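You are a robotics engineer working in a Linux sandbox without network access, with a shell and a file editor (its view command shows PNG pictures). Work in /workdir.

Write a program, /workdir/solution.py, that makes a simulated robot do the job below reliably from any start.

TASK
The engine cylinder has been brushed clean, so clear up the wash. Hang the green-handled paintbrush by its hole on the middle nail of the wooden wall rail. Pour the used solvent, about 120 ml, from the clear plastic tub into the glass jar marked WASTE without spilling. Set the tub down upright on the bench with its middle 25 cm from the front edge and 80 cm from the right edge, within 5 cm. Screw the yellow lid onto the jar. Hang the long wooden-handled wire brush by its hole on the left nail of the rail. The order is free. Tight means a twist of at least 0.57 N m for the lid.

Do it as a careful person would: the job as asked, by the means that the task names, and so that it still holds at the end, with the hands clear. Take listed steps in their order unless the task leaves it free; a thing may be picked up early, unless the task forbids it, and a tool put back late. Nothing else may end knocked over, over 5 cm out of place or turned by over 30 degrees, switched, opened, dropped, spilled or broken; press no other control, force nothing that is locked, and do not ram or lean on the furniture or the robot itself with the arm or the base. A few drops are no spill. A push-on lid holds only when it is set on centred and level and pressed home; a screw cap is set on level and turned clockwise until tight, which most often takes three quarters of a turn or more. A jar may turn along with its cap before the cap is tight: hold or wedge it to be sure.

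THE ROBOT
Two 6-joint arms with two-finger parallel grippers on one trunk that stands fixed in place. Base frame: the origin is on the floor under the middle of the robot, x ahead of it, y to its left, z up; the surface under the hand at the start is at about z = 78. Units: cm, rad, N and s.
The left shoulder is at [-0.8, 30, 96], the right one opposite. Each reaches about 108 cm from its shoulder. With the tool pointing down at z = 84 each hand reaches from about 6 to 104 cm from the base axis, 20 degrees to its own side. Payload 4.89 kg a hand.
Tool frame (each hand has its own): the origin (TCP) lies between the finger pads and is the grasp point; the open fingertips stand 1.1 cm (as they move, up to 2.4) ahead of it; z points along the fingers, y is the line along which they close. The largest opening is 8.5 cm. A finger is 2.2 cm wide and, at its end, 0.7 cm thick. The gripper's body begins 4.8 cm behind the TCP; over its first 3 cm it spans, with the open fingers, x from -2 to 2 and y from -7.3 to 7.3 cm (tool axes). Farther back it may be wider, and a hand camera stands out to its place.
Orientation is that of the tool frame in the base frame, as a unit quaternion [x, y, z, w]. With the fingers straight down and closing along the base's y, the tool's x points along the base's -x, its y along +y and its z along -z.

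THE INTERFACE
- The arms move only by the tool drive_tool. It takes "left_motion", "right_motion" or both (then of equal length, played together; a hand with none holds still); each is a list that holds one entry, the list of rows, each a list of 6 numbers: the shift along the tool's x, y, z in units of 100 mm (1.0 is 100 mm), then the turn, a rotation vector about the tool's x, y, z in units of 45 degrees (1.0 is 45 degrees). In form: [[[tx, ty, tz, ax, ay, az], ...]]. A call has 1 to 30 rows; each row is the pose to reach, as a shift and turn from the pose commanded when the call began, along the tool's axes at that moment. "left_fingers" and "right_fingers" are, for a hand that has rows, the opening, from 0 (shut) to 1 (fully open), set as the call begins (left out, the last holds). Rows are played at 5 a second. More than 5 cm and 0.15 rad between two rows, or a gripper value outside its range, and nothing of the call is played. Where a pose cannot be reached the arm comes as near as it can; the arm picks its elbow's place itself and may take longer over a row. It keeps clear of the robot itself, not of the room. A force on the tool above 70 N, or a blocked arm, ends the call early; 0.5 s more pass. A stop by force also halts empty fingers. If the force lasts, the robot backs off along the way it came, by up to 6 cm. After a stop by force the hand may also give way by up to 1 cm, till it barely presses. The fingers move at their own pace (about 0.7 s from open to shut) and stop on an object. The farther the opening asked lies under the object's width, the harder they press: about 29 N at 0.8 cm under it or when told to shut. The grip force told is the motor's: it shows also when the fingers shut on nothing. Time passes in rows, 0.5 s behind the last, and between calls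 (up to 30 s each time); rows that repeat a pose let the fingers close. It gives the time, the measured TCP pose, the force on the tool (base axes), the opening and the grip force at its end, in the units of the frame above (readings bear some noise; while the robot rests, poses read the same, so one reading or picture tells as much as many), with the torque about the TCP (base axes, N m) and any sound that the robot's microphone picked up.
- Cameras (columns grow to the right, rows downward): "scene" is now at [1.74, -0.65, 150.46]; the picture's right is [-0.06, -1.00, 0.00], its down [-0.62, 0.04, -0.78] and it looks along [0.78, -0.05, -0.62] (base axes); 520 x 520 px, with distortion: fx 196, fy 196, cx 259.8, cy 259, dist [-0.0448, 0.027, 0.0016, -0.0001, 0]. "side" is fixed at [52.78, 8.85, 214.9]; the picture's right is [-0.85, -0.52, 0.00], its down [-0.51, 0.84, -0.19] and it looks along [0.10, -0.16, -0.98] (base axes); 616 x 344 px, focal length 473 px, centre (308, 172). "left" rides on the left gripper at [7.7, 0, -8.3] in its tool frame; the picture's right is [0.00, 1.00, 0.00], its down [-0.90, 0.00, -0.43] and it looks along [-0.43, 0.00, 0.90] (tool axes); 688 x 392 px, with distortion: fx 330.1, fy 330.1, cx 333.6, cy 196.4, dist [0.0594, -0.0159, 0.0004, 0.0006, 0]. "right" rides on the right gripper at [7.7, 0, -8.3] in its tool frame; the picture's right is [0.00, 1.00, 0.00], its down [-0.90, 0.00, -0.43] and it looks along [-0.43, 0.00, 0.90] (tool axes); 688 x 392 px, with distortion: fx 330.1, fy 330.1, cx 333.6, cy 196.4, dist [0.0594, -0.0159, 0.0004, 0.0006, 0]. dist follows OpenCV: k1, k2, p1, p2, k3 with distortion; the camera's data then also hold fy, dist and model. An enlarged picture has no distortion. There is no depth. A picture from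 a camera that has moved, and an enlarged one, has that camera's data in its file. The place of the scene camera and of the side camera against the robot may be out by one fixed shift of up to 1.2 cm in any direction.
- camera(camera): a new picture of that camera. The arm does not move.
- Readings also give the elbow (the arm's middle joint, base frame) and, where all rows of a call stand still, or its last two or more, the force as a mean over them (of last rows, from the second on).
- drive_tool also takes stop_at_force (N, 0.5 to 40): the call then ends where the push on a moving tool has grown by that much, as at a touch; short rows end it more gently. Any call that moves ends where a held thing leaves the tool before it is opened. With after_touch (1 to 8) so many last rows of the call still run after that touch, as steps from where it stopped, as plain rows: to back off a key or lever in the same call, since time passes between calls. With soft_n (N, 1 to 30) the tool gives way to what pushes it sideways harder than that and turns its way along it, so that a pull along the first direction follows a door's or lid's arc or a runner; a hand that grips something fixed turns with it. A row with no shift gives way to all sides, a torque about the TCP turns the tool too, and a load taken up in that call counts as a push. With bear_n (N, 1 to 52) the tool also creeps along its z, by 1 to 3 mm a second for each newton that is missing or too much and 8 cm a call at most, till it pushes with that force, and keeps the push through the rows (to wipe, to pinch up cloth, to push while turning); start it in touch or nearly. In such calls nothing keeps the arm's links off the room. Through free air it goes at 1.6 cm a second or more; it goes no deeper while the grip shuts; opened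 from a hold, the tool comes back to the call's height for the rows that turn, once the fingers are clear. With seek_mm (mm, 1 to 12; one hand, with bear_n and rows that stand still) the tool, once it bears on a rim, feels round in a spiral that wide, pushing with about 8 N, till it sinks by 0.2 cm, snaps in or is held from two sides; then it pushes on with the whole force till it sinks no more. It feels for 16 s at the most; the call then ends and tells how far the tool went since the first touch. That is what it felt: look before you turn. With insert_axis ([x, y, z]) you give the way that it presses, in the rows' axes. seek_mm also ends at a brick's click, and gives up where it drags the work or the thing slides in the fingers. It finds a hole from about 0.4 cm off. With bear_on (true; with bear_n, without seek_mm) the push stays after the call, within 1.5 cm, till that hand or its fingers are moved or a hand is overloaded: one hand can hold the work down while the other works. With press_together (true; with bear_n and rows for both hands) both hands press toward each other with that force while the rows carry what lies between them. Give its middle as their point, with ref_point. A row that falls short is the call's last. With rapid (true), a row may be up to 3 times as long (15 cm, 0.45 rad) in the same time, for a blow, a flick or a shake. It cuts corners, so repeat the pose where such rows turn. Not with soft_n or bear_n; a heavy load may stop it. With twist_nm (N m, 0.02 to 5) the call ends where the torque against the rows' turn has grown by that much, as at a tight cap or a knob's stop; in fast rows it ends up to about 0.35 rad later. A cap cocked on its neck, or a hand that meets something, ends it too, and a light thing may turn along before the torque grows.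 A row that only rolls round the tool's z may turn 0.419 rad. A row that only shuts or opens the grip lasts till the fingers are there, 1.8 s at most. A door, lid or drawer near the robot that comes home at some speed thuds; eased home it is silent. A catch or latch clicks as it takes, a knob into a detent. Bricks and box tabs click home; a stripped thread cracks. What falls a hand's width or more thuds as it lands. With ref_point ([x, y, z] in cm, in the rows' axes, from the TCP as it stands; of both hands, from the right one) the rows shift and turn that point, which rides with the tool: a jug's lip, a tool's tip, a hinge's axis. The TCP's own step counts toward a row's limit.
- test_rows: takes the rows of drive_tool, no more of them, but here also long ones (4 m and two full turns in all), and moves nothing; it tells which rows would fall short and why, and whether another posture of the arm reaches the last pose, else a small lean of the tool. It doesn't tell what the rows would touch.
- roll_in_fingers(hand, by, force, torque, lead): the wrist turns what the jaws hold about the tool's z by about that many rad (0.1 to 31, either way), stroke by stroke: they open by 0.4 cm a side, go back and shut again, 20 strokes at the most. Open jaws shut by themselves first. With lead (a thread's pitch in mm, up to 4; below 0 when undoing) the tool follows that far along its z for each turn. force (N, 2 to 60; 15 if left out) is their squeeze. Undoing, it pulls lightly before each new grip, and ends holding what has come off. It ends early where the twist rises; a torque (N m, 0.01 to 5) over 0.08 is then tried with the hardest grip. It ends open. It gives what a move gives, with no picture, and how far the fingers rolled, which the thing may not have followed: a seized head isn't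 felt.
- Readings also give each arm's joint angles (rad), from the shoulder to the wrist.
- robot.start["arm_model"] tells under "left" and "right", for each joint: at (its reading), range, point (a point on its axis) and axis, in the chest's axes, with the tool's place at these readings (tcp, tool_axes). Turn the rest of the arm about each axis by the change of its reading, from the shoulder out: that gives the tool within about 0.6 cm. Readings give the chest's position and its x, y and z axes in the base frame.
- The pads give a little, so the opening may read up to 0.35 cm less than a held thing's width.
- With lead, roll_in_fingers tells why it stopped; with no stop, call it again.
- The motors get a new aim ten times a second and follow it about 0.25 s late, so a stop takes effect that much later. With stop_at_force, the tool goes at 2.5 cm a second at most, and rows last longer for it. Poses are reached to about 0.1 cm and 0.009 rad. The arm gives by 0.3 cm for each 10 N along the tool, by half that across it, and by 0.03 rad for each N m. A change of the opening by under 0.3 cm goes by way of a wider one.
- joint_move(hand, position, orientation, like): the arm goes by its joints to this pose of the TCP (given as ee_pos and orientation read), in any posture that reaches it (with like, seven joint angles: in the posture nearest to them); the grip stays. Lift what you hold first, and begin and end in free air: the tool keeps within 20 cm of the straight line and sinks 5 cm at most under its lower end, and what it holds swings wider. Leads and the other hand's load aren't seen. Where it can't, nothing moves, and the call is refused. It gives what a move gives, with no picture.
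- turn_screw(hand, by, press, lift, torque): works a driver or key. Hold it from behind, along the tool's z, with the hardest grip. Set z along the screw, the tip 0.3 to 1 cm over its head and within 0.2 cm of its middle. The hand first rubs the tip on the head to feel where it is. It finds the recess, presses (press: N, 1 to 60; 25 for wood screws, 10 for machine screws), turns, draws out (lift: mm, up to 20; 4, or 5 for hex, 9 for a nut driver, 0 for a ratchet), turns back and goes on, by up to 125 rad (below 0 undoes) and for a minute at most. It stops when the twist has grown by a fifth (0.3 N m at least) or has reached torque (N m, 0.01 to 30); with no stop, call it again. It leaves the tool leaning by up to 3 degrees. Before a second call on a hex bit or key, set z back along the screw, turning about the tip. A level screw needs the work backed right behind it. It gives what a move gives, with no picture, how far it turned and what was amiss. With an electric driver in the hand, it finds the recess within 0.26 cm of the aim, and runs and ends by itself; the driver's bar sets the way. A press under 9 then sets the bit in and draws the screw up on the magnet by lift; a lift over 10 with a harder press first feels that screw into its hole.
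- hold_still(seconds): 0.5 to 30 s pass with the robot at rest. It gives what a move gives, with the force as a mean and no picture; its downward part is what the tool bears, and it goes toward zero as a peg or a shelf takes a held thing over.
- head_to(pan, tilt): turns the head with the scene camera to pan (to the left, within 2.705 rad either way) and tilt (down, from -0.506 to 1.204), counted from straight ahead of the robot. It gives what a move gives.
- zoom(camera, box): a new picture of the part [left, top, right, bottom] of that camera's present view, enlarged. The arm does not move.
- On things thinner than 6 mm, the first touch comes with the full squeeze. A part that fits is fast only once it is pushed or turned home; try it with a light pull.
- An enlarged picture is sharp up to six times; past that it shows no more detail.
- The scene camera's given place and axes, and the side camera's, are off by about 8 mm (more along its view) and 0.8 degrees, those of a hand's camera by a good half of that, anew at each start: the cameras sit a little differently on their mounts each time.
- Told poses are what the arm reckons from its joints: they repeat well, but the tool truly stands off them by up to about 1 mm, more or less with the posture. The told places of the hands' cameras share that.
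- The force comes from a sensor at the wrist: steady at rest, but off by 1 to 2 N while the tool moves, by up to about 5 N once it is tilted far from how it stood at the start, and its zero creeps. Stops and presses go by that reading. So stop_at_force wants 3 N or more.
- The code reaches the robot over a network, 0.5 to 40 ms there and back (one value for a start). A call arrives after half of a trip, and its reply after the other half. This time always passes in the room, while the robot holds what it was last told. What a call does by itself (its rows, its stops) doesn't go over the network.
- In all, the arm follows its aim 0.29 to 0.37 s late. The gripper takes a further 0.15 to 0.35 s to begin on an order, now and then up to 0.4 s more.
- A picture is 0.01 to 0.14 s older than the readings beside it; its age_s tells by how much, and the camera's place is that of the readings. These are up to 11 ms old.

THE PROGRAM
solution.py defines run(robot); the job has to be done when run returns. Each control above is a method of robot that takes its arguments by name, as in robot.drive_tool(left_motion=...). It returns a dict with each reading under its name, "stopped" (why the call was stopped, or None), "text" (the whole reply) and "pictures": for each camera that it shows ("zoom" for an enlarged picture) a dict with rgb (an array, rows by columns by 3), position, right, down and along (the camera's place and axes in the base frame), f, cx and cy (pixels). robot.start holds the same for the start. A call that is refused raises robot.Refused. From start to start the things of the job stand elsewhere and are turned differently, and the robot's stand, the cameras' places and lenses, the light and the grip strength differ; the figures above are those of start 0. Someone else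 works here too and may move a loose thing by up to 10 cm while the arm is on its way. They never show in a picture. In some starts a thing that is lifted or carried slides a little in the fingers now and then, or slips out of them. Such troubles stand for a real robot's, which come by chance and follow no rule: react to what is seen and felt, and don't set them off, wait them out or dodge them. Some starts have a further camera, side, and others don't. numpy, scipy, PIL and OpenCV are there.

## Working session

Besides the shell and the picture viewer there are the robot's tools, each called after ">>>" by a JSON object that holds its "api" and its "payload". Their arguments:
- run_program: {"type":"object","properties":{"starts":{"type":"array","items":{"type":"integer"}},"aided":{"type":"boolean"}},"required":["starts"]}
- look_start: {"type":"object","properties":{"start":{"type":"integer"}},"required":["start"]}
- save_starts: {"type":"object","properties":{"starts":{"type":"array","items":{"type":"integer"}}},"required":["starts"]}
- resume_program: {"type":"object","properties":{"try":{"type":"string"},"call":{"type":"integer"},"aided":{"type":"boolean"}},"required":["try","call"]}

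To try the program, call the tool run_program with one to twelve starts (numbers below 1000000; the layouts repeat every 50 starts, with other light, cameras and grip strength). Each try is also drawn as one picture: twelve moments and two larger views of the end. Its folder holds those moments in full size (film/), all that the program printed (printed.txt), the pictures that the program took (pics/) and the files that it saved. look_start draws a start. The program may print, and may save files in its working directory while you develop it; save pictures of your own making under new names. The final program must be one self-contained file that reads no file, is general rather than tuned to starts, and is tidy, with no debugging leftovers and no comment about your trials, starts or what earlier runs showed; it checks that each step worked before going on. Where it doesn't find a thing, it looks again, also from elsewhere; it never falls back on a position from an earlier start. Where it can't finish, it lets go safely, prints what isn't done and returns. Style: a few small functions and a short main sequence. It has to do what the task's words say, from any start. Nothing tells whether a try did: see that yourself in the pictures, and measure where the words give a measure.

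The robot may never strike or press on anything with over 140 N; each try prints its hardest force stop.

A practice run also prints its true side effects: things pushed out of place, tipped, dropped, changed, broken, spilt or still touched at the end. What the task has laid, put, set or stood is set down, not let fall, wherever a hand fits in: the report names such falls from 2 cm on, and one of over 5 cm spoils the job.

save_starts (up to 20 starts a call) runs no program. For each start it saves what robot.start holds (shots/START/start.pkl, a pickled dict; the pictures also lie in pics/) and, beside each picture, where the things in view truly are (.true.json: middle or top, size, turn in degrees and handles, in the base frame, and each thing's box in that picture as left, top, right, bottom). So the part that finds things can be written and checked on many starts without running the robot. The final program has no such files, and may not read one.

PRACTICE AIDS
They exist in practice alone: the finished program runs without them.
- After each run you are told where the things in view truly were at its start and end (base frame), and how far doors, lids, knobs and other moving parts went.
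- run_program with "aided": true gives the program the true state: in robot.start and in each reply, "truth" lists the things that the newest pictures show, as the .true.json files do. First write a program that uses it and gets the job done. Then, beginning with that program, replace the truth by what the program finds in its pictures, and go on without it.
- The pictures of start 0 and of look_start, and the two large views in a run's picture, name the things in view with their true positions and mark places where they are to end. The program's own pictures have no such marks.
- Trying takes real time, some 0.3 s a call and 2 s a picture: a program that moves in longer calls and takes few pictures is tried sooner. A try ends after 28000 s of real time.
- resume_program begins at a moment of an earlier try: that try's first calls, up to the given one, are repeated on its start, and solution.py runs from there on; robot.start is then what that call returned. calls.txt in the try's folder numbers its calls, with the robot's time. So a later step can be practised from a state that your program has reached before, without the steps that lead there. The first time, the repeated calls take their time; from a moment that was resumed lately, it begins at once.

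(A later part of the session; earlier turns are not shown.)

```bash
cd /workdir/dev; wc -l main.py; sed -n 1,420p main.py
```

```text
887 main.py
"""Clears up the wash: hangs both brushes, empties the tub into the jar, sets it down, screws the lid on.

Lengths are in cm. A pose is a 4 x 4 matrix, in the base frame unless said otherwise.
"""
from collections import namedtuple

import cv2
import numpy as np
from numpy import radians as rad
from numpy.linalg import inv, norm
from scipy.optimize import least_squares
from scipy.spatial.distance import cdist
from scipy.spatial.transform import Rotation

X, Y, Z = np.eye(3)
BENCH = 78.0      # height of the bench top
CRUISE = 104.0    # TCP height at which a hand and its load pass over the things on the bench
OPEN = 8.5        # widest opening of the fingers
TIPS = 2.4        # shut fingertips ahead of the TCP


class Failed(Exception):
    """A step did not work."""


# ---------------------------------------------------------------- geometry

def unit(v):
    return np.asarray(v, float) / norm(v, axis=-1, keepdims=True)


def heading(angle):
    return np.array([np.cos(angle), np.sin(angle), 0.0])


def pose(origin, z, x):
    z = unit(z)
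    x = unit(x - z * np.dot(x, z))
    return np.vstack([np.column_stack([x, np.cross(z, x), z, origin]), [0, 0, 0, 1]])


def shift(*v):
    return pose(np.ravel(v), Z, X)


def turn(vector):
    T = np.eye(4)
    T[:3, :3] = Rotation.from_rotvec(vector).as_matrix()
    return T


def rotvec(T):
    return Rotation.from_matrix(T[:3, :3]).as_rotvec()


def at(T):
    return T[:3, 3]


def apply(T, points):
    return np.asarray(points, float) @ T[:3, :3].T + at(T)


def placed(T, origin):
    return shift(origin - at(T)) @ T


def between(A, B, step=4.0, angle=0.13):
    """Poses in even steps on the straight way from A to B."""
    way, spin = at(B) - at(A), rotvec(inv(A) @ B)
    n = int(max(norm(way) / step, norm(spin) / angle)) + 1
    return [shift(way * k / n) @ A @ turn(spin * k / n) for k in range(1, n + 1)]


def grid(span, scale):
    """x and y of a square of half-side span, with scale points to the cm."""
    ticks = np.arange(-round(span * scale), round(span * scale) + 1) / scale
    return np.meshgrid(ticks, ticks)


# ---------------------------------------------------------------- the robot

UPPER_ARM, FOREARM, SIDESTEP, WRIST, HAND = 42.5, 39.2, 13.4, 10.0, 24.2
ARM_BASE = np.array([6.0, -42.0, 96.0])    # of the right arm; the left one is its mirror image
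JOINT_LOW = np.array([-2.96, -1.65, -np.inf, -1.15, 0.3, -3.05])
JOINT_HIGH = np.array([2.96, 1.95, 2.86, 4.76, 2.84, 3.05])


class Picture:
    """A hand camera's picture, with its colour cast and the error of its mount taken out."""

    def __init__(self, data, mount_error, cast):
        self.rgb = (data["rgb"] / cast).astype(np.float32)
        self.pose = pose(data["position"], data["along"], data["right"]) @ mount_error
        self.lens = np.array([[data["f"], 0, data["cx"]], [0, data.get("fy", data["f"]), data["cy"]], [0, 0, 1]])
        self.dist = np.zeros(5) if data.get("dist") is None else np.array(data["dist"], float)

    def pixel(self, points, camera=None):
        local = apply(inv(self.pose if camera is None else camera), points)
        x, y = (np.clip(local[..., i] / np.maximum(local[..., 2], 0.1), -1.5, 1.5) for i in (0, 1))
        k1, k2, p1, p2, k3 = self.dist
        r = x * x + y * y
        gain = 1 + r * (k1 + r * (k2 + r * k3)) + 2 * (p1 * y + p2 * x)
        return np.stack([x * gain + p2 * r, y * gain + p1 * r], -1) * self.lens.diagonal()[:2] + self.lens[:2, 2]

    def ray(self, pixels):
        xy = cv2.undistortPoints(np.array(pixels, float).reshape(-1, 1, 2), self.lens, self.dist)
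        return unit(xy.reshape(np.shape(pixels)) @ self.pose[:3, :2].T + self.pose[:3, 2])

    def flatten(self, plane, span, scale):
        """The picture as it falls on the xy plane of a pose; black where it shows nothing."""
        x, y = grid(span, scale)
        pixels = self.pixel(apply(plane, np.dstack([x, y, 0 * x])))
        return cv2.remap(self.rgb, pixels.astype(np.float32), None, cv2.INTER_LINEAR)


class Arm:
    def __init__(self, robot, side):
        self.robot, self.side = robot, side
        self.sign = 1 if side == "right" else -1
        self.mirror = np.diag([1.0, self.sign, 1, 1])
        self.mount_error, self.cast = np.eye(4), np.ones(3)
        self.read(robot.start)
        self.aim = self.pose
        self.taken_at = None    # where the hand picked up what it holds
        self.first = Picture(robot.start["pictures"][side], self.mount_error, self.cast)
        self.mount = inv(self.pose) @ self.first.pose

    def read(self, reply):
        place, quaternion, self.force, self.moment, self.gap = (
            np.array(reply[f"{self.side}_{key}"], float)
            for key in ("ee_pos", "orientation", "wrist_force", "moment", "finger_gap"))
        self.pose = shift(place) @ turn(Rotation.from_quat(quaternion).as_rotvec())

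    def joints(self, T):
        """Joint angles for a tool pose, and how much farther the arm could stretch."""
        x, _, z, origin = (self.mirror @ T @ self.mirror)[:3].T
        centre = origin - HAND * z - ARM_BASE
        q1 = np.arctan2(centre[1], centre[0]) - np.arcsin(min(1, SIDESTEP / norm(centre[:2])))
        out, across = heading(q1), heading(q1 + np.pi / 2)
        link = unit(np.cross(z, across))
        far, high = np.array([out, Z]) @ (centre - WRIST * link)
        q3 = np.arccos(np.clip((far**2 + high**2 - UPPER_ARM**2 - FOREARM**2) / (2 * UPPER_ARM * FOREARM), -1, 1))
        q2 = np.arctan2(far, high) - np.arctan2(FOREARM * np.sin(q3), UPPER_ARM + FOREARM * np.cos(q3))
        q4 = (q2 + q3 + np.arctan2(link[2], link @ out) + 1.33) % (2 * np.pi) - 1.33
        q6 = np.arctan2(x @ np.cross(link, z), -x @ link)
        return np.array([q1, q2, q3, q4, np.arccos(z @ across), q6]), UPPER_ARM + FOREARM - np.hypot(far, high)

    def attitude(self, q):
        """The tool's orientation at these joint angles."""
        T = turn(Z * q[0]) @ turn(Y * (np.pi + q[1] + q[2] - q[3])) @ turn(X * (q[4] - np.pi / 2)) @ turn(Z * q[5])
        return self.mirror @ T @ self.mirror

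    def rolled(self, T, roll):
        """T turned about its z until the last joint stands at roll."""
        return T @ turn(Z * self.sign * (roll - self.joints(T)[0][5]))

    def above(self, T):
        """T lifted to cruising height, and drawn in if the arm's reach asks for it."""
        lifted = shift(Z * max(0, CRUISE - T[2, 3])) @ T
        choices = [shift(-back * self.outward(at(T))) @ lifted for back in range(15)]
        return max(choices, key=lambda choice: min(self.joints(choice)[1], 0.5))

    def outward(self, spot):
        return unit((spot - apply(self.mirror, ARM_BASE)) * [1, 1, 0])

    def slack(self, T, load=()):
        """The least room, in cm, to the end of the arm's reach, to its joint limits and to the robot's body."""
        q, stretch = self.joints(T)
        out, aside = heading(q[0]), SIDESTEP * heading(q[0] + np.pi / 2)
        elbow = ARM_BASE + UPPER_ARM * (np.sin(q[1]) * out + np.cos(q[1]) * Z)
        wrist = elbow + FOREARM * (np.sin(q[1] + q[2]) * out + np.cos(q[1] + q[2]) * Z)
        chain = [ARM_BASE, ARM_BASE + aside, elbow + aside, elbow, wrist]
        links = np.linspace(chain[:-1], chain[1:], 9).reshape(-1, 3)
        hand = apply(self.mirror @ T, [[10, 0, -9], [0, 0, -10], *load])
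        return min(stretch, 20 * min(*(q - JOINT_LOW), *(JOINT_HIGH - q)), cdist(links, hand).min() - 7,
                   hand[:, 0].min() - 17, apply(T, -HAND * Z)[0] - 22, wrist[2] - BENCH - 19)

    def drive(self, path, grip=None, **options):
        """Plays a list of poses; gives the reason if it was stopped on the way."""
        if grip is not None:
            options[f"{self.side}_fingers"] = grip / OPEN
        for start in range(0, len(path), 30):
            part = path[start:start + 30]
            rows = [[*(at(D) / 10), *(rotvec(D) / rad(45))] for D in inv(self.aim) @ np.array(part)]
            reply = self.robot.drive_tool(**{f"{self.side}_motion": [rows]}, **options)
            self.read(reply)
            self.aim = part[-1]
            if reply["stopped"] or norm(at(self.pose) - at(self.aim)) > 3:
                self.aim = self.pose if norm(rows[-1][3:]) > 0.01 else placed(self.aim, at(self.pose))
                return reply["stopped"] or "a pose was out of reach"
        return None

    def follow(self, path, grip=None):
        """Plays a list of poses through free air and comes to rest."""
        stopped = self.drive(path + path[-1:] * 2, grip)
        if stopped:
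            raise Failed(f"the {self.side} arm did not get through ({stopped})")
        if norm(at(self.pose) - at(self.aim)) > 0.15:
            self.aim = placed(self.aim, at(self.pose))

    def line(self, T, step=4.0, grip=None):
        self.follow(between(self.aim, T, step), grip)

    def feel(self, T, force=5, step=0.3):
        """Creeps toward T; tells whether it touched something on the way."""
        return bool(self.drive(between(self.aim, T, step) + [T], stop_at_force=force))

    def travel(self, T, grip=None):
        """Goes straight and smoothly to T, turning the way that the wrist allows; a level load stays level."""
        start, a, b = self.aim, self.joints(self.aim)[0], self.joints(T)[0]
        way, spin, swing = at(T) - at(start), rotvec(T @ inv(start)), self.sign * ((b - a)[0] - (b - a)[5])
        yaw = spin[2] + 2 * np.pi * round((swing - spin[2]) / (2 * np.pi))
        n = int(max(np.abs(b - a).max() / 0.09, norm(way) / 2.5)) + 2
        path = [start]
        for k in (1 - np.cos(np.linspace(0, np.pi, n + 1)[1:])) / 2:
            facing = turn(Z * yaw * k) @ start if norm(spin[:2]) < 0.1 else self.attitude(a + (b - a) * k)
            path += between(path[-1], placed(facing, at(start) + way * k), 4.9, 0.148)
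        self.follow(path[1:] + between(path[-1], T), grip)

    def hop(self, T, grip=None):
        """Goes to T over the top of the things on the bench."""
        if len(between(self.aim, T, 2, 0.2)) > 1:
            self.rise()
            self.travel(self.above(T), grip)
        self.line(T, 2, grip)

    def grip(self, opening):
        self.drive([self.aim] * 4, opening)

    def rise(self):
        if self.aim[2, 3] < CRUISE - 1:
            self.line(self.above(self.aim), 2)

    def park(self):
        self.rise()
        self.travel(pose([42, -58 * self.sign, 122], -Z, -X))

    def look(self):
        data = self.robot.camera(camera=self.side)["pictures"][self.side]
        return Picture(data, self.mount_error, self.cast)

    def zoom(self, point, radius):
        """An enlarged picture of what lies within radius of a point."""
        camera = self.pose @ self.mount @ self.mount_error
        centre, size = self.first.pixel(point, camera), np.array(self.first.rgb.shape[1::-1])
        if (centre < 0).any() or (centre > size).any():
            raise Failed("a place to look at is out of the camera's view")
        half = radius * self.first.lens[0, 0] / apply(inv(camera), point)[2]
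        box = [int(v) for v in (*np.maximum(centre - half, 0), *np.minimum(centre + half, size))]
        data = self.robot.zoom(camera=self.side, box=box)["pictures"]["zoom"]
        return Picture(data, self.mount_error, self.cast)


# ---------------------------------------------------------------- what the things look like

def ramp(value, low, high):
    return np.clip((value - low) / (high - low), 0, 1)


def narrow(image, width):
    """Keeps what stands out in streaks under width pixels wide."""
    return cv2.morphologyEx(image, cv2.MORPH_TOPHAT, cv2.getStructuringElement(cv2.MORPH_ELLIPSE, (int(width) | 1,) * 2))


def yellow(rgb, scale):
    r, g, b = cv2.split(rgb)
    return ramp(np.minimum(r, g) - b, 45, 85)


def tinged_yellow(rgb):
    """Yellow of any brightness, so also the lid's shaded side."""
    r, g, b = cv2.split(cv2.GaussianBlur(rgb, (0, 0), 1))
    return np.minimum(r, g) - b > 0.3 * (np.maximum(r, g) + 10)


def yellow_streak(rgb, scale):
    r, g, b = cv2.split(rgb)
    return ramp(narrow(np.minimum(r, g) - b, scale) / (np.maximum(r, g) + 60), 0.03, 0.14)


def green(rgb, scale):
    r, g, b = cv2.split(rgb)
    return ramp((g - np.maximum(r, b)) / (g + 60), 0.12, 0.26)


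def wood(rgb, scale):
    r, g, b = cv2.split(rgb)
    return np.minimum(ramp((r - b) / (r + 60), 0.06, 0.16), ramp((r - g) / (r + 60), 0.01, 0.06))


def pale_streak(rgb, scale):
    light = np.log(cv2.GaussianBlur(rgb.min(-1), (0, 0), 0.12 * scale) + 10)
    return ramp(narrow(light, 1.6 * scale), 0.05, 0.3)


def disc(radius, bore=-1):
    return lambda x, y: (np.hypot(x, y) < radius) & (np.hypot(x, y) > bore)


def handle(stations, half_widths):
    return lambda x, y: np.abs(y) < np.interp(x, stations, half_widths, left=0, right=0)


def tub_rim(x, y):
    return disc(2.0, 1.3)(np.maximum(np.abs(x) - 5.8, 0), np.maximum(np.abs(y) - 3.45, 0))


# A thing is known by the colour of a level outline: it lies at one of heights over the bench, reaches size
# from its middle and repeats itself after symmetry degrees. A brush's x points toward its hole.
Thing = namedtuple("Thing", "name colour outline heights size symmetry contrast")
LID_RADIUS, JAR_RING, JAR_MOUTH, TUB_HEIGHT = 4.26, 12.4, 13.8, 5.5
LID = Thing("lid", yellow, disc(LID_RADIUS), (1.4,), 4.3, 1, 0.5)
LID_ON_JAR = Thing("lid on the jar", yellow, LID.outline, (14.4,), 4.3, 1, 0.7)
JAR = Thing("jar", yellow_streak, disc(4.18, 3.82), (JAR_RING,), 5.0, 1, 0.28)
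TUB = Thing("tub", pale_streak, tub_rim, (TUB_HEIGHT,), 8.8, 180, 0.36)
PAINTBRUSH = Thing("paintbrush", green, handle([-6, -5, -4, -2.8, 0, 2.2, 4, 5, 6],
                                               [1.75, 1.3, 0.75, 0.65, 0.95, 1.2, 1.0, 0.65, 0]),
                   (TUB_HEIGHT + 0.6, 0.6), 6.3, 360, 0.5)
WIRE_BRUSH = Thing("wire brush", wood, handle([-13.3, -13, -12, -1, 0.5, 2, 10, 12.2, 13, 13.3],
                                              [0, 0.9, 1.5, 1.5, 1.05, 0.95, 1.17, 1.17, 0.75, 0]),
                   (3.4,), 13.3, 360, 0.6)


# ---------------------------------------------------------------- seeing

def blobs(mask, width):
    """Outlines of the parts of a mask that are at least width pixels wide."""
    mask = cv2.morphologyEx(np.uint8(mask), cv2.MORPH_OPEN, np.ones((width, width)))
    return cv2.findContours(mask, cv2.RETR_EXTERNAL, cv2.CHAIN_APPROX_NONE)[0]


def match(picture, thing, plane, span, scale, angles):
    """The best contrast of a thing's outline within span of a plane's origin, and the thing's pose there."""
    x, y = grid(thing.size + 1, scale)
    image = thing.colour(picture.flatten(plane, span + thing.size + 1, scale), scale)
    border = cv2.getStructuringElement(cv2.MORPH_ELLIPSE, (int(1.5 * scale) | 1,) * 2)
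    fits = []
    for a in rad(angles):
        inside = thing.outline(x * np.cos(a) + y * np.sin(a), y * np.cos(a) - x * np.sin(a)).astype(np.float32)
        around = cv2.dilate(inside, border) - inside
        contrast = cv2.matchTemplate(image, inside / inside.sum() - around / around.sum(), cv2.TM_CCORR)
        _, best, _, spot = cv2.minMaxLoc(cv2.GaussianBlur(contrast, (0, 0), 0.06 * scale))
        fits.append((best, plane @ shift(*(np.array(spot) - len(contrast) // 2) / scale, 0) @ turn(Z * a)))
    return max(fits, key=lambda fit: fit[0])


def locate(picture, thing, near, span):
    """The pose of a thing that the picture shows within span of a place, or None."""
    angles = np.arange(0, thing.symmetry, 3)
    rough = [match(picture, thing, shift(*near[:2], BENCH + height), span, 4, angles) for height in thing.heights]
    _, place = max(rough, key=lambda fit: fit[0])
    contrast, place = match(picture, thing, place, 1, 16, np.arange(-3, 3.1, 0.5) if len(angles) > 1 else [0])
    return place if contrast > thing.contrast else None


def sight_circle(picture, guess, radius, window):
    """The middle of the round hole or nail tip near a guess; its distance is judged by its size."""
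    eye, scale = at(picture.pose), 80
    plane = pose(guess, guess - eye, picture.pose[:3, 0])
    image = cv2.GaussianBlur(np.log(picture.flatten(plane, window + radius, scale) + 20), (0, 0), 1.5)
    slope_x, slope_y = cv2.Sobel(image, -1, 1, 0), cv2.Sobel(image, -1, 0, 1)
    spokes = np.float32([heading(a)[:2] for a in rad(np.arange(0, 360, 15))])
    edges = [np.clip(norm(slope_x * c + slope_y * s, axis=-1) - norm(slope_y * c - slope_x * s, axis=-1), 0, 1) ** 0.5
             for c, s in spokes]
    fits = []
    for size in np.geomspace(0.72, 1.38, 27):
        votes = sum(cv2.warpAffine(edge, np.column_stack([np.eye(2), -size * radius * scale * spoke]), edge.shape)
                    for edge, spoke in zip(edges, spokes))
        _, best, _, spot = cv2.minMaxLoc(cv2.GaussianBlur(votes, (0, 0), 1))
        fits.append((best / len(spokes), spot, size))
    best, spot, size = max(fits)
    DEBUG(best, size)
    return eye + (apply(plane, [*(np.array(spot) - len(image) // 2) / scale, 0]) - eye) / size


def overlook(arm, spot, distance):
    """A pose that points at a spot from above, leaning no more than the arm's reach asks for."""
    out = arm.outward(spot)
    leans = [np.sin(a) * out - np.cos(a) * Z for a in rad([0, 10, -10, 20, 30, 40])]
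    views = [arm.rolled(pose(spot - distance * z, z, -out), 0) for z in leans]
    return max(views, key=lambda T: min(arm.slack(T), 3))


def search(arm, thing, seen):
    """Looks for a thing from high up, first where it was last seen, then over all the bench within reach."""
    spots = [np.array([x, y * arm.sign, BENCH]) for x, y in ((42, -30), (66, -28), (35, -12), (55, 0), (40, -55))]
    for spot in ([at(seen[thing])] if thing in seen else []) + spots:
        arm.hop(overlook(arm, spot, 42), OPEN)
        place = locate(arm.look(), thing, spot, 45)
        if place is not None:
            seen[thing] = place
            return
    raise Failed(f"the {thing.name} is nowhere to be seen")


def track(arm, thing, seen, viewpoint=None, grip=None):
    """Goes to viewpoint(the thing's pose) until the thing is seen just where expected; tells whether it is."""
    for _ in range(5):
        arm.hop(viewpoint(seen[thing]) if viewpoint else overlook(arm, at(seen[thing]), 20), grip)
        place = locate(arm.look(), thing, at(seen[thing]), 13)
        if place is None:
            return False
        moved, seen[thing] = norm(at(place) - at(seen[thing])), place
        if moved < 0.9:
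            return True
    return False


def approach(arm, thing, seen, viewpoint=None):
    """Brings an empty hand over a thing and gives the thing's pose as seen from there."""
    if thing not in seen or not track(arm, thing, seen, viewpoint, OPEN):
        search(arm, thing, seen)
        if not track(arm, thing, seen, viewpoint, OPEN):
            raise Failed(f"the {thing.name} is not to be made out from close by")
    return seen[thing]


def calibrate(arm, seen):
    """Finds how a hand's camera really sits on its mount, from the lid's outline in four views."""
```

```bash
cd /workdir/dev; sed -n 420,1000p main.py
```

```text
    """Finds how a hand's camera really sits on its mount, from the lid's outline in four views."""
    lid = at(approach(arm, LID, seen))
    circle = np.array([heading(a) for a in rad(np.arange(0, 360, 3))])
    rims, sides = np.vstack([circle * LID_RADIUS - 1.35 * Z, circle * LID_RADIUS]), circle[::5, :2].T
    views = []
    for back, height, roll in ((0, 20, 0), (11, 20, 1.57), (11, 20, -1.57), (8, 38, 0)):
        arm.travel(arm.rolled(pose(lid - back * arm.outward(lid) + height * Z, -Z, X), roll))
        picture = arm.zoom(lid, 6.5)
        found = blobs(tinged_yellow(picture.rgb), 9)
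        if not found:
            raise Failed("the lid went out of view")
        views.append((picture, (max(found, key=cv2.contourArea)[:, 0] @ sides).max(0)))

    def misfit(p):
        outlines = [(picture.pixel(rims + [*p[6:], lid[2]], picture.pose @ shift(p[:3]) @ turn(p[3:6])) @ sides).max(0)
                    - extent for picture, extent in views]
        return np.concatenate(outlines + [p[:3] * 4, p[3:6] * 300])

    fit = least_squares(misfit, [0] * 6 + list(lid[:2]), loss="soft_l1")
    if np.percentile(np.abs(fit.fun), 85) > 4:
        raise Failed("the views of the lid do not agree")
    arm.mount_error = arm.mount_error @ shift(fit.x[:3]) @ turn(fit.x[3:6])


def bench_edge(arm, spot, outward, along):
    """How far along outward the bench ends: at the first long straight change of colour beyond a spot on it."""
    for extra in (0, 8, -8):
        arm.hop(pose(spot + (8 + extra) * outward - 20 * along + 42 * Z, -Z, -along), OPEN)
        strip = arm.look().flatten(pose(spot, Z, outward), 60, 4)[140:340, 240:]
        shown = cv2.erode(strip.min(-1), np.ones((11, 11)))[:, 3:] > 0
        shade = np.log(cv2.blur(strip, (1, 9)) + 10)
        share = ((norm(shade[:, 3:] - shade[:, :-3], axis=-1) > 0.17) & shown).mean(0)
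        if share.max() > 0.65:
            return spot @ outward + (np.argmax(share > 0.65) + 2.5) / 4
    raise Failed("an edge of the bench is not to be seen")


NAIL_AXIS = np.array([np.cos(rad(10)), 0, -np.sin(rad(10))])    # from a nail's tip into the rail
RAIL_LENGTH, NAIL_LENGTH, NAIL_RADIUS = 31.5, 4.7, 0.105


def find_rail(arm):
    """The middle of the rail's face: a long level brown bar on the wall ahead."""
    for y, z in ((-12, 128), (8, 134), (-32, 122)):
        arm.hop(pose([66, y * arm.sign, z], X, -Z), OPEN)
        picture = arm.look()
        redness = cv2.blur((picture.rgb[..., 0] + 5) / (picture.rgb[..., 1] + 5), (3, 3))
        for blob in blobs(redness > 1.13 * np.median(redness), 5):
            rays = picture.ray(blob[:, 0])
            low, high = np.percentile(rays / rays[:, :1], [2, 98], axis=0)
            _, length, width = high - low
            if length > 0.4 and 5 * width < length < 8 * width:
                return at(picture.pose) + (low + high) / 2 * RAIL_LENGTH / length
    raise Failed("the rail is not to be seen")


def sight_nail(arm, guess, view, window):
    """The tip of the nail near a guess, by triangulation from both sides of a view."""
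    for aside in (3, 4):
        eyes, rays = [], []
        for side in (-aside, aside):
            arm.travel(view @ shift(0, side, 0))
            picture = arm.zoom(guess, window + 0.3)
            eyes.append(at(picture.pose))
            rays.append(unit(sight_circle(picture, guess, NAIL_RADIUS, window) - eyes[-1]))
        far = np.linalg.lstsq(np.column_stack([rays[0], -rays[1]]), eyes[1] - eyes[0], rcond=None)[0]
        a, b = eyes + far[:, None] * rays
        if norm(a - b) < 0.15 and norm(a - guess) < 1.5 * window:
            return (a + b) / 2
    raise Failed("the nail is not to be made out")


# ---------------------------------------------------------------- picking up and putting down

def take(arm, grip, opening, thinnest, thickest):
    """Grips what lies at a pose under the hand and lifts it."""
    arm.line(shift(7 * Z) @ grip, 2, opening)
    if arm.feel(grip, 6, 0.45) and arm.pose[2, 3] > grip[2, 3] + 0.3:
        raise Failed("the fingers met something on their way down")
    arm.grip(0)
    arm.taken_at = grip
    if not thinnest < arm.gap < thickest:
        raise Failed("the grip missed")
    arm.line(shift(3 * Z) @ grip, 0.5)
    arm.rise()
    if arm.gap < thinnest:
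        raise Failed("the thing slipped out of the fingers")


def release(arm, opening):
    arm.grip(opening)
    arm.taken_at = None
    arm.drive(between(arm.aim, shift(4 * Z) @ arm.aim, 0.5))
    arm.rise()


def put(arm, grip):
    """Lowers what the hand holds toward a pose of the hand until it rests, and lets go."""
    if norm(at(arm.aim) - at(grip)) > 5:
        arm.hop(shift(9 * Z) @ grip)
        arm.feel(shift(2 * Z) @ grip, 5, 0.5)
    arm.feel(shift(-1.5 * Z) @ grip, 4, 0.15)
    release(arm, min(arm.gap + 2.5, OPEN))


def clearance(points, seen, things):
    """The least level distance from points to those of the things that have been seen."""
    gaps = [norm((points - at(seen[thing]))[..., :2], axis=-1).min() - thing.size for thing in things if thing in seen]
    return min(gaps, default=np.inf)


# ---------------------------------------------------------------- hanging a brush

# hole: its x on the brush; bore: its radius; sink: fingertips under the outline; nail: y from the rail's middle
Hanger = namedtuple("Hanger", "hole bore sink opening nail")
HANGERS = {PAINTBRUSH: Hanger(4.05, 0.27, 0.35, 3.0, 0), WIRE_BRUSH: Hanger(12.25, 0.44, 1.4, 4.5, 11)}
THREADED = 2.6    # how far a hole is pushed past the nail's tip


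def brush_grip(brush):
    """The hand's pose on a brush: leaning so that its camera looks straight through the hole."""
    hanger = HANGERS[brush]
    return pose([hanger.hole - 6.5, 0, -hanger.sink], np.tan(rad(7)) * X - Z, X) @ shift(-TIPS * Z)


def hole_frame(arm, hole):
    """A hole at a point in the tool frame, with z along the camera's line of sight."""
    return pose(hole, hole - at(arm.mount @ arm.mount_error), X)


def expected_hole(arm, brush):
    return hole_frame(arm, apply(inv(brush_grip(brush)), HANGERS[brush].hole * X))


def sight_hole(arm, brush, hole):
    """Where the hole of the held brush is now, in the tool frame."""
    guess = at(arm.pose @ hole)
    found = sight_circle(arm.zoom(guess, 2), guess, HANGERS[brush].bore, 1.5)
    return hole_frame(arm, apply(inv(arm.pose), found))


def nail_frame(arm, tip, hole):
    """The most upright pose of a hole on a nail's tip that the arm can push home, and the slack that this leaves."""
    frames = [shift(tip) @ turn(Z * arm.sign * yaw) @ pose(0 * tip, NAIL_AXIS, Z) @ turn(-Z * arm.sign * roll)
              for roll, yaw in rad([(15, 0), (22, 0), (30, 0), (35, 3), (40, 6), (45, 8)])]
    slacks = [min(arm.slack(frame @ shift(THREADED * Z) @ inv(hole)), 1.2) for frame in frames]
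    return frames[np.argmax(slacks)], max(slacks)


def grip_on(arm, brush, place):
    grip = place @ brush_grip(brush)
    return arm.rolled(grip, np.clip(arm.joints(grip)[0][5], -3, 3))


def take_brush(arm, brush, seen):
    place = approach(arm, brush, seen, lambda place: shift(14 * Z) @ grip_on(arm, brush, place))
    take(arm, grip_on(arm, brush, place), HANGERS[brush].opening, 0.8, 2.8)


def pass_brush(giver, taker, brush, seen):
    """Lays a brush on a free part of the bench, where the other arm reaches it."""
    places = [shift(seen["tub's place"] + [x, y, brush.heights[-1]]) for x in (5, 0) for y in (0, 8, -8, 15, -15)]
    others = {LID, JAR, TUB, PAINTBRUSH, WIRE_BRUSH} - {brush}
    place = max(places, key=lambda P: min(clearance(apply(P, [-8 * X, 4 * X]), seen, others) - 6, 3))
    place = place @ turn(Z * np.pi)
    take_brush(giver, brush, seen)
    put(giver, grip_on(giver, brush, place))
    seen[brush] = place
    giver.park()


def thread(arm, brush, tip):
    """Slips the hole of the held brush over a nail."""
    def before(distance):
        return nail @ shift(-distance * Z) @ inv(hole)

    hole = expected_hole(arm, brush)
    nail, _ = nail_frame(arm, tip, hole)
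    arm.travel(placed(arm.aim, [62, tip[1] - 15 * arm.sign, CRUISE + 14]))
    arm.travel(before(24))
    arm.travel(shift(6 * Z) @ before(10))
    hole = sight_hole(arm, brush, hole)
    nail, _ = nail_frame(arm, tip, hole)
    nail = placed(nail, sight_nail(arm, tip, before(5), 1.2))
    arm.line(before(2), 1)
    hole = sight_hole(arm, brush, hole)
    for _ in range(4):
        miss = at(inv(nail) @ arm.pose @ hole) * [1, 1, 0]
        if norm(miss) < 0.05:
            break
        arm.drive([shift(-nail[:3, :3] @ miss) @ arm.aim] * 4)
    to_go = THREADED - at(inv(nail) @ arm.pose @ hole)[2]
    arm.feel(shift(nail[:3, 2] * (to_go - THREADED)) @ arm.aim, 4, 0.2)
    arm.feel(shift(NAIL_AXIS * THREADED) @ arm.aim, 4, 0.2)
    offset = at(arm.pose @ sight_hole(arm, brush, hole)) - at(nail)
    DEBUG(offset, at(hole))
    if offset @ NAIL_AXIS < THREADED - 1.2 or norm(np.cross(offset, NAIL_AXIS)) > HANGERS[brush].bore + 0.1:
        arm.drive(between(arm.aim, before(3), 0.4))
        raise Failed("the nail did not go through the hole")


def hangs(picture, brush, tip):
    """Whether a picture shows the brush's handle coming down from a nail."""
    plane = pose(tip + THREADED * NAIL_AXIS - 6 * Z, X, Y)
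    return brush.colour(picture.flatten(plane, 2, 4), 4).max(1).mean() > 0.6


def hang(arms, seen, brush):
    rail = seen["rail"]
    guess = rail + HANGERS[brush].nail * Y - NAIL_LENGTH * NAIL_AXIS
    scout = arms[int(guess[1] > 0)]
    tip = sight_nail(scout, guess, pose(guess, NAIL_AXIS, -Z) @ shift(-4, 0, -18), 3.5)
    scout.park()
    if brush not in seen:
        search(arms[brush is WIRE_BRUSH], brush, seen)
    picker = max(arms, key=lambda arm: arm.joints(grip_on(arm, brush, seen[brush]))[1])
    arm = picker
    if nail_frame(arm, tip, expected_hole(arm, brush))[1] < 0.6:
        arm = arms[picker is arms[0]]
        if arm.slack(shift(14 * Z) @ grip_on(arm, brush, seen[brush])) < 0.6:
            pass_brush(picker, arm, brush, seen)
    take_brush(arm, brush, seen)
    thread(arm, brush, tip)
    for opening in (3.5, 5, 6.5, OPEN):
        arm.grip(opening)
    arm.taken_at = None
    arm.drive(between(arm.aim, shift(-3 * X) @ arm.aim, 0.3))
    arm.line(shift(-15 * X) @ arm.aim, 1)
    if not hangs(arm.look(), brush, tip):
        raise Failed("it is not seen hanging on the nail")
    del seen[brush]
    arm.park()


# ---------------------------------------------------------------- emptying the tub

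TUB_CORNERS = np.array([[x, y, z] for x in (-7.8, 0, 7.8) for y in (-5.4, 5.4) for z in (0, -TUB_HEIGHT)])
TUB_GRIP = pose([-7.2, 0, -0.1], np.tan(rad(8)) * X - Z, -Y)    # on a sloping end wall
TUB_LIP = shift(6.7, -4.4, 0) @ turn(-Z * rad(45))              # the far corner, on the camera's side
FULL_TILT = 90


def pouring(jar, bearing, tilt):
    """The hand's pose with the tub tipped by tilt degrees over its far corner, close above the jar's mouth."""
    lift = JAR_MOUTH - JAR_RING + max(TUB_HEIGHT * np.cos(rad(tilt)), 1) + 1.2
    lip = shift(at(jar)) @ turn(Z * bearing) @ shift(-0.8, 0, lift) @ turn(Y * rad(tilt))
    return lip @ inv(TUB_LIP) @ TUB_GRIP


def best_pour(arm, jar):
    """The slack and bearing of the way of pouring that leaves the arm and the tub the most room."""
    def slack(bearing):
        load = apply(inv(TUB_GRIP), TUB_CORNERS)
        return min(arm.slack(pouring(jar, bearing, tilt), load) for tilt in range(0, FULL_TILT + 1, 10))

    return max((slack(bearing), bearing) for bearing in rad(np.arange(0, 360, 10)))


def take_tub(arm, seen):
    def grip(place):
        ends = [place @ turn(Z * angle) @ TUB_GRIP for angle in (0, np.pi)]
        return max(ends, key=lambda T: min(arm.slack(T), 1) * 20 - T[0, 3])

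    approach(arm, TUB, seen)
    take(arm, grip(approach(arm, TUB, seen, lambda place: shift(12 * Z) @ grip(place))), 3.2, 0.12, 1.2)


def pour(arm, seen):
    def ready(jar):
        return shift(4 * Z) @ pouring(jar, best_pour(arm, jar)[1], 0)

    if not track(arm, JAR, seen, lambda jar: shift(14 * Z) @ ready(jar)) or not track(arm, JAR, seen, ready):
        raise Failed("the jar is no longer where it was")
    slack, bearing = best_pour(arm, seen[JAR])
    if slack < 0:
        raise Failed("there is no room to pour")
    path = [pouring(seen[JAR], bearing, tilt) for tilt in range(FULL_TILT + 1)]
    arm.travel(shift(4 * Z) @ path[0])
    arm.line(path[0], 1)
    stopped = arm.drive(path[:24:3] + path[24:] + path[-1:] * 15)
    reached = np.argmin([norm(rotvec(inv(arm.aim) @ T)) for T in path])
    arm.follow(between(arm.aim, path[reached]) + path[reached:0:-4] + path[:1])
    if stopped:
        raise Failed(f"the pour was cut short ({stopped})")


def stand_tub(arm, seen):
    """Sets the held tub on its place, turned so that it and the hand keep clear of the other things."""
    def room(place):
        grip = place @ TUB_GRIP
        outline = np.vstack([apply(place, TUB_CORNERS), apply(grip, [10 * X, 6 * Y, -6 * Y])])
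        return min(clearance(outline, seen, (JAR, LID, WIRE_BRUSH)), arm.slack(grip), 4)

    middle = seen["tub's place"] + TUB_HEIGHT * Z
    seen[TUB] = max((shift(middle) @ turn(Z * yaw) for yaw in rad(np.arange(0, 360, 30))), key=room)
    put(arm, seen[TUB] @ TUB_GRIP)


def empty_tub(arms, seen):
    arm = arms[0]
    approach(arm, JAR, seen)
    take_tub(arm, seen)
    pour(arm, seen)
    stand_tub(arm, seen)
    tub = approach(arm, TUB, seen)
    if norm((at(tub) - seen["tub's place"])[:2]) > 3:
        raise Failed("the tub stands off its place")
    r, g, b = np.median(arm.look().flatten(shift(-5 * Z) @ tub, 2.5, 4), axis=(0, 1))
    DEBUG(r, g, b)
    if b < 0.8 * min(r, g):
        raise Failed("there is solvent left in the tub")


# ---------------------------------------------------------------- closing the jar

# The lid is as wide as the open hand, so it is gripped off its middle and turned by pressing on its top.
LID_GRIP = pose([2.1, 0, 0], -Z, X)
TIGHT, FIRM = 0.57, 0.78    # N m: the twist that is asked for, and the one to aim at
BEARING = 57                # N: the push that keeps the fingers from slipping and the jar from turning


def lid_grip(arm, lid, roll=0):
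    return arm.rolled(pose(lid, -Z, X), roll) @ shift(at(LID_GRIP))


def free_lid_grip(arm, lid, seen):
    """A pose of the hand on the lid that keeps clear of the jar and the tub."""
    def room(T):
        outline = apply(T, [[x, y, 0] for x in (-2, 2) for y in (-7.3, 0, 7.3)] + [[10, -3, 0], [10, 3, 0]])
        return min(clearance(outline, seen, (JAR, TUB)), arm.slack(T), 5)

    return max((lid_grip(arm, at(lid), roll) for roll in sorted(rad(np.arange(-160, 161, 20)), key=abs)), key=room)


def lid_slide(arm):
    """How far the held lid sits from its proper place along the tool's x, judged by its near edge."""
    underside = arm.pose @ shift(LID_RADIUS - LID_GRIP[0, 3], 0, 1.4)
    strip = tinged_yellow(arm.look().flatten(underside, 1.5, 40))[50:71].mean(0)
    return (np.argmax(strip < 0.5) - 60) / 40


def set_lid(arm, seen):
    """Picks the lid up and seats it on the jar's neck."""
    def seat(jar):
        return lid_grip(arm, [*jar[:2, 3], BENCH + LID_ON_JAR.heights[0]])

    approach(arm, JAR, seen)
    lid = approach(arm, LID, seen, lambda lid: shift(16 * Z) @ free_lid_grip(arm, lid, seen))
    take(arm, free_lid_grip(arm, lid, seen), OPEN, 7.0, 8.45)
    if not track(arm, JAR, seen, lambda jar: seat(jar) @ shift(-5, 0, -11)):
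        raise Failed("the jar is no longer where it was")
    slide = lid_slide(arm)
    DEBUG(slide, apply(inv(arm.pose), TRUTH['lid']['centre']) + [2.1, 0, -0.7] if TRUTH else '')
    if abs(slide) > 1:
        raise Failed("the lid has shifted in the fingers")
    seated = seat(seen[JAR]) @ shift(-slide * X)
    arm.line(shift(2.2 * Z) @ seated, 1.5)
    touched = arm.feel(shift(-1 * Z) @ seated, 4, 0.12)
    if arm.pose[2, 3] > seated[2, 3] + 0.4:
        arm.drive([arm.aim] * 3, bear_n=4, seek_mm=8)
        arm.aim = placed(arm.aim, at(arm.pose))
    if not touched or arm.pose[2, 3] > seated[2, 3] + 0.4:
        raise Failed("the lid did not go over the neck")
    seen[LID_ON_JAR] = arm.pose @ shift(slide * X) @ inv(LID_GRIP)
    release(arm, OPEN)


def bear_down(arm, rest):
    """Nudges the hand until it pushes straight down with BEARING."""
    for _ in range(7):
        excess = arm.force - rest - BEARING * Z
        if abs(excess[2]) < 3.5 and norm(excess[:2]) < 7:
            return
        arm.drive(between(arm.aim, shift(np.clip(excess * [0.008, 0.008, 0.025], -0.7, 0.7)) @ arm.aim, 0.2))


def tighten(arm, lid):
    """Turns the lid clockwise under two fingertips; gives the greatest twist that it took."""
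    start = arm.rolled(pose(at(lid) + 3.5 * Z, -Z, X), -2.9 * arm.sign)
    twist, stiff_turn = 0, 0
    for _ in range(3):
        arm.hop(start, 4.2)
        rest, no_twist, turned = arm.force, arm.moment[2], 0
        if not arm.feel(shift(-2.5 * Z) @ start, 6, 0.15):
            raise Failed("the fingers did not meet the lid")
        while turned < 5.6 and twist < FIRM and stiff_turn < 0.4:
            bear_down(arm, rest)
            step = 0.05 if twist > 0.2 else 0.2
            arm.drive([arm.aim @ turn(Z * step * part) for part in (0.5, 1)])
            turned, stiff_turn = turned + step, stiff_turn + step * (twist > 0.35)
            twist = max(twist, arm.moment[2] - no_twist)
        arm.drive(between(arm.aim, shift(4 * Z) @ arm.aim, 0.3))
        if turned < 5.6:
            break
    DEBUG(twist, turned, stiff_turn)
    return twist


def close_jar(arms, seen):
    arm = arms[0]
    if LID_ON_JAR not in seen or not track(arm, LID_ON_JAR, seen, grip=OPEN):
        set_lid(arm, seen)
    twist = tighten(arm, approach(arm, LID_ON_JAR, seen))
    if twist < TIGHT + 0.05:
        raise Failed(f"the lid took a twist of only {twist:.2f} N m")


# ---------------------------------------------------------------- the job

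def survey(arms, seen):
    """Calibrates the hand cameras, and finds the rail, the brushes, the jar and the tub's place."""
    right, left = arms
    for arm in (left, right):
        arm.park()
        grey = np.median(arm.look().rgb[:250] * arm.cast, axis=(0, 1))
        arm.cast = grey / grey.mean()
    calibrate(right, seen)
    edge = -bench_edge(right, np.array([64, -45, BENCH]), -Y, X)
    search(right, JAR, seen)
    search(right, PAINTBRUSH, seen)
    right.park()
    calibrate(left, seen)
    front = -bench_edge(left, np.array([50, 12, BENCH]), -X, -Y)
    seen["tub's place"] = np.array([front + 25, edge + 80, BENCH])
    search(left, WIRE_BRUSH, seen)
    seen["rail"] = find_rail(left)
    DEBUG(seen["rail"], seen["tub's place"])
    left.park()


def recover(arm):
    """Backs away from the wall, puts back what the hand still holds, and parks."""
    try:
        if arm.aim[0, 2] > 0.7:
            arm.line(shift(-15 * X) @ arm.aim, 1)
        if arm.taken_at is not None and arm.gap > 0.12:
            put(arm, arm.taken_at)
        arm.taken_at = None
        arm.park()
    except (Failed, arm.robot.Refused) as trouble:
        print(f"Could not clear the {arm.side} hand: {trouble}")


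def attempt(what, step, arms, *args):
    """Tries a step up to four times; tells whether it worked."""
    for _ in range(4):
        try:
            step(arms, *args)
            return True
        except (Failed, arms[0].robot.Refused) as trouble:
            print(f"Trouble with {what}: {trouble}")
            for arm in arms:
                recover(arm)
    return False


def run(robot):
    arms, seen = (Arm(robot, "right"), Arm(robot, "left")), {}
    ready = attempt("looking around", survey, arms, seen)
    paintbrush = ready and attempt("the paintbrush", hang, arms, seen, PAINTBRUSH)
    wire_brush = ready and attempt("the wire brush", hang, arms, seen, WIRE_BRUSH)
    tub = paintbrush and attempt("the tub", empty_tub, arms, seen)
    lid = tub and attempt("the lid", close_jar, arms, seen)
    recover(arms[0])
    results = {"hanging the paintbrush": paintbrush, "hanging the wire brush": wire_brush,
               "emptying the tub and setting it down": tub, "screwing the lid on": lid}
    undone = [what for what, done in results.items() if not done]
    print("Not done: " + ", ".join(undone) if undone else "The wash is cleared up.")
```

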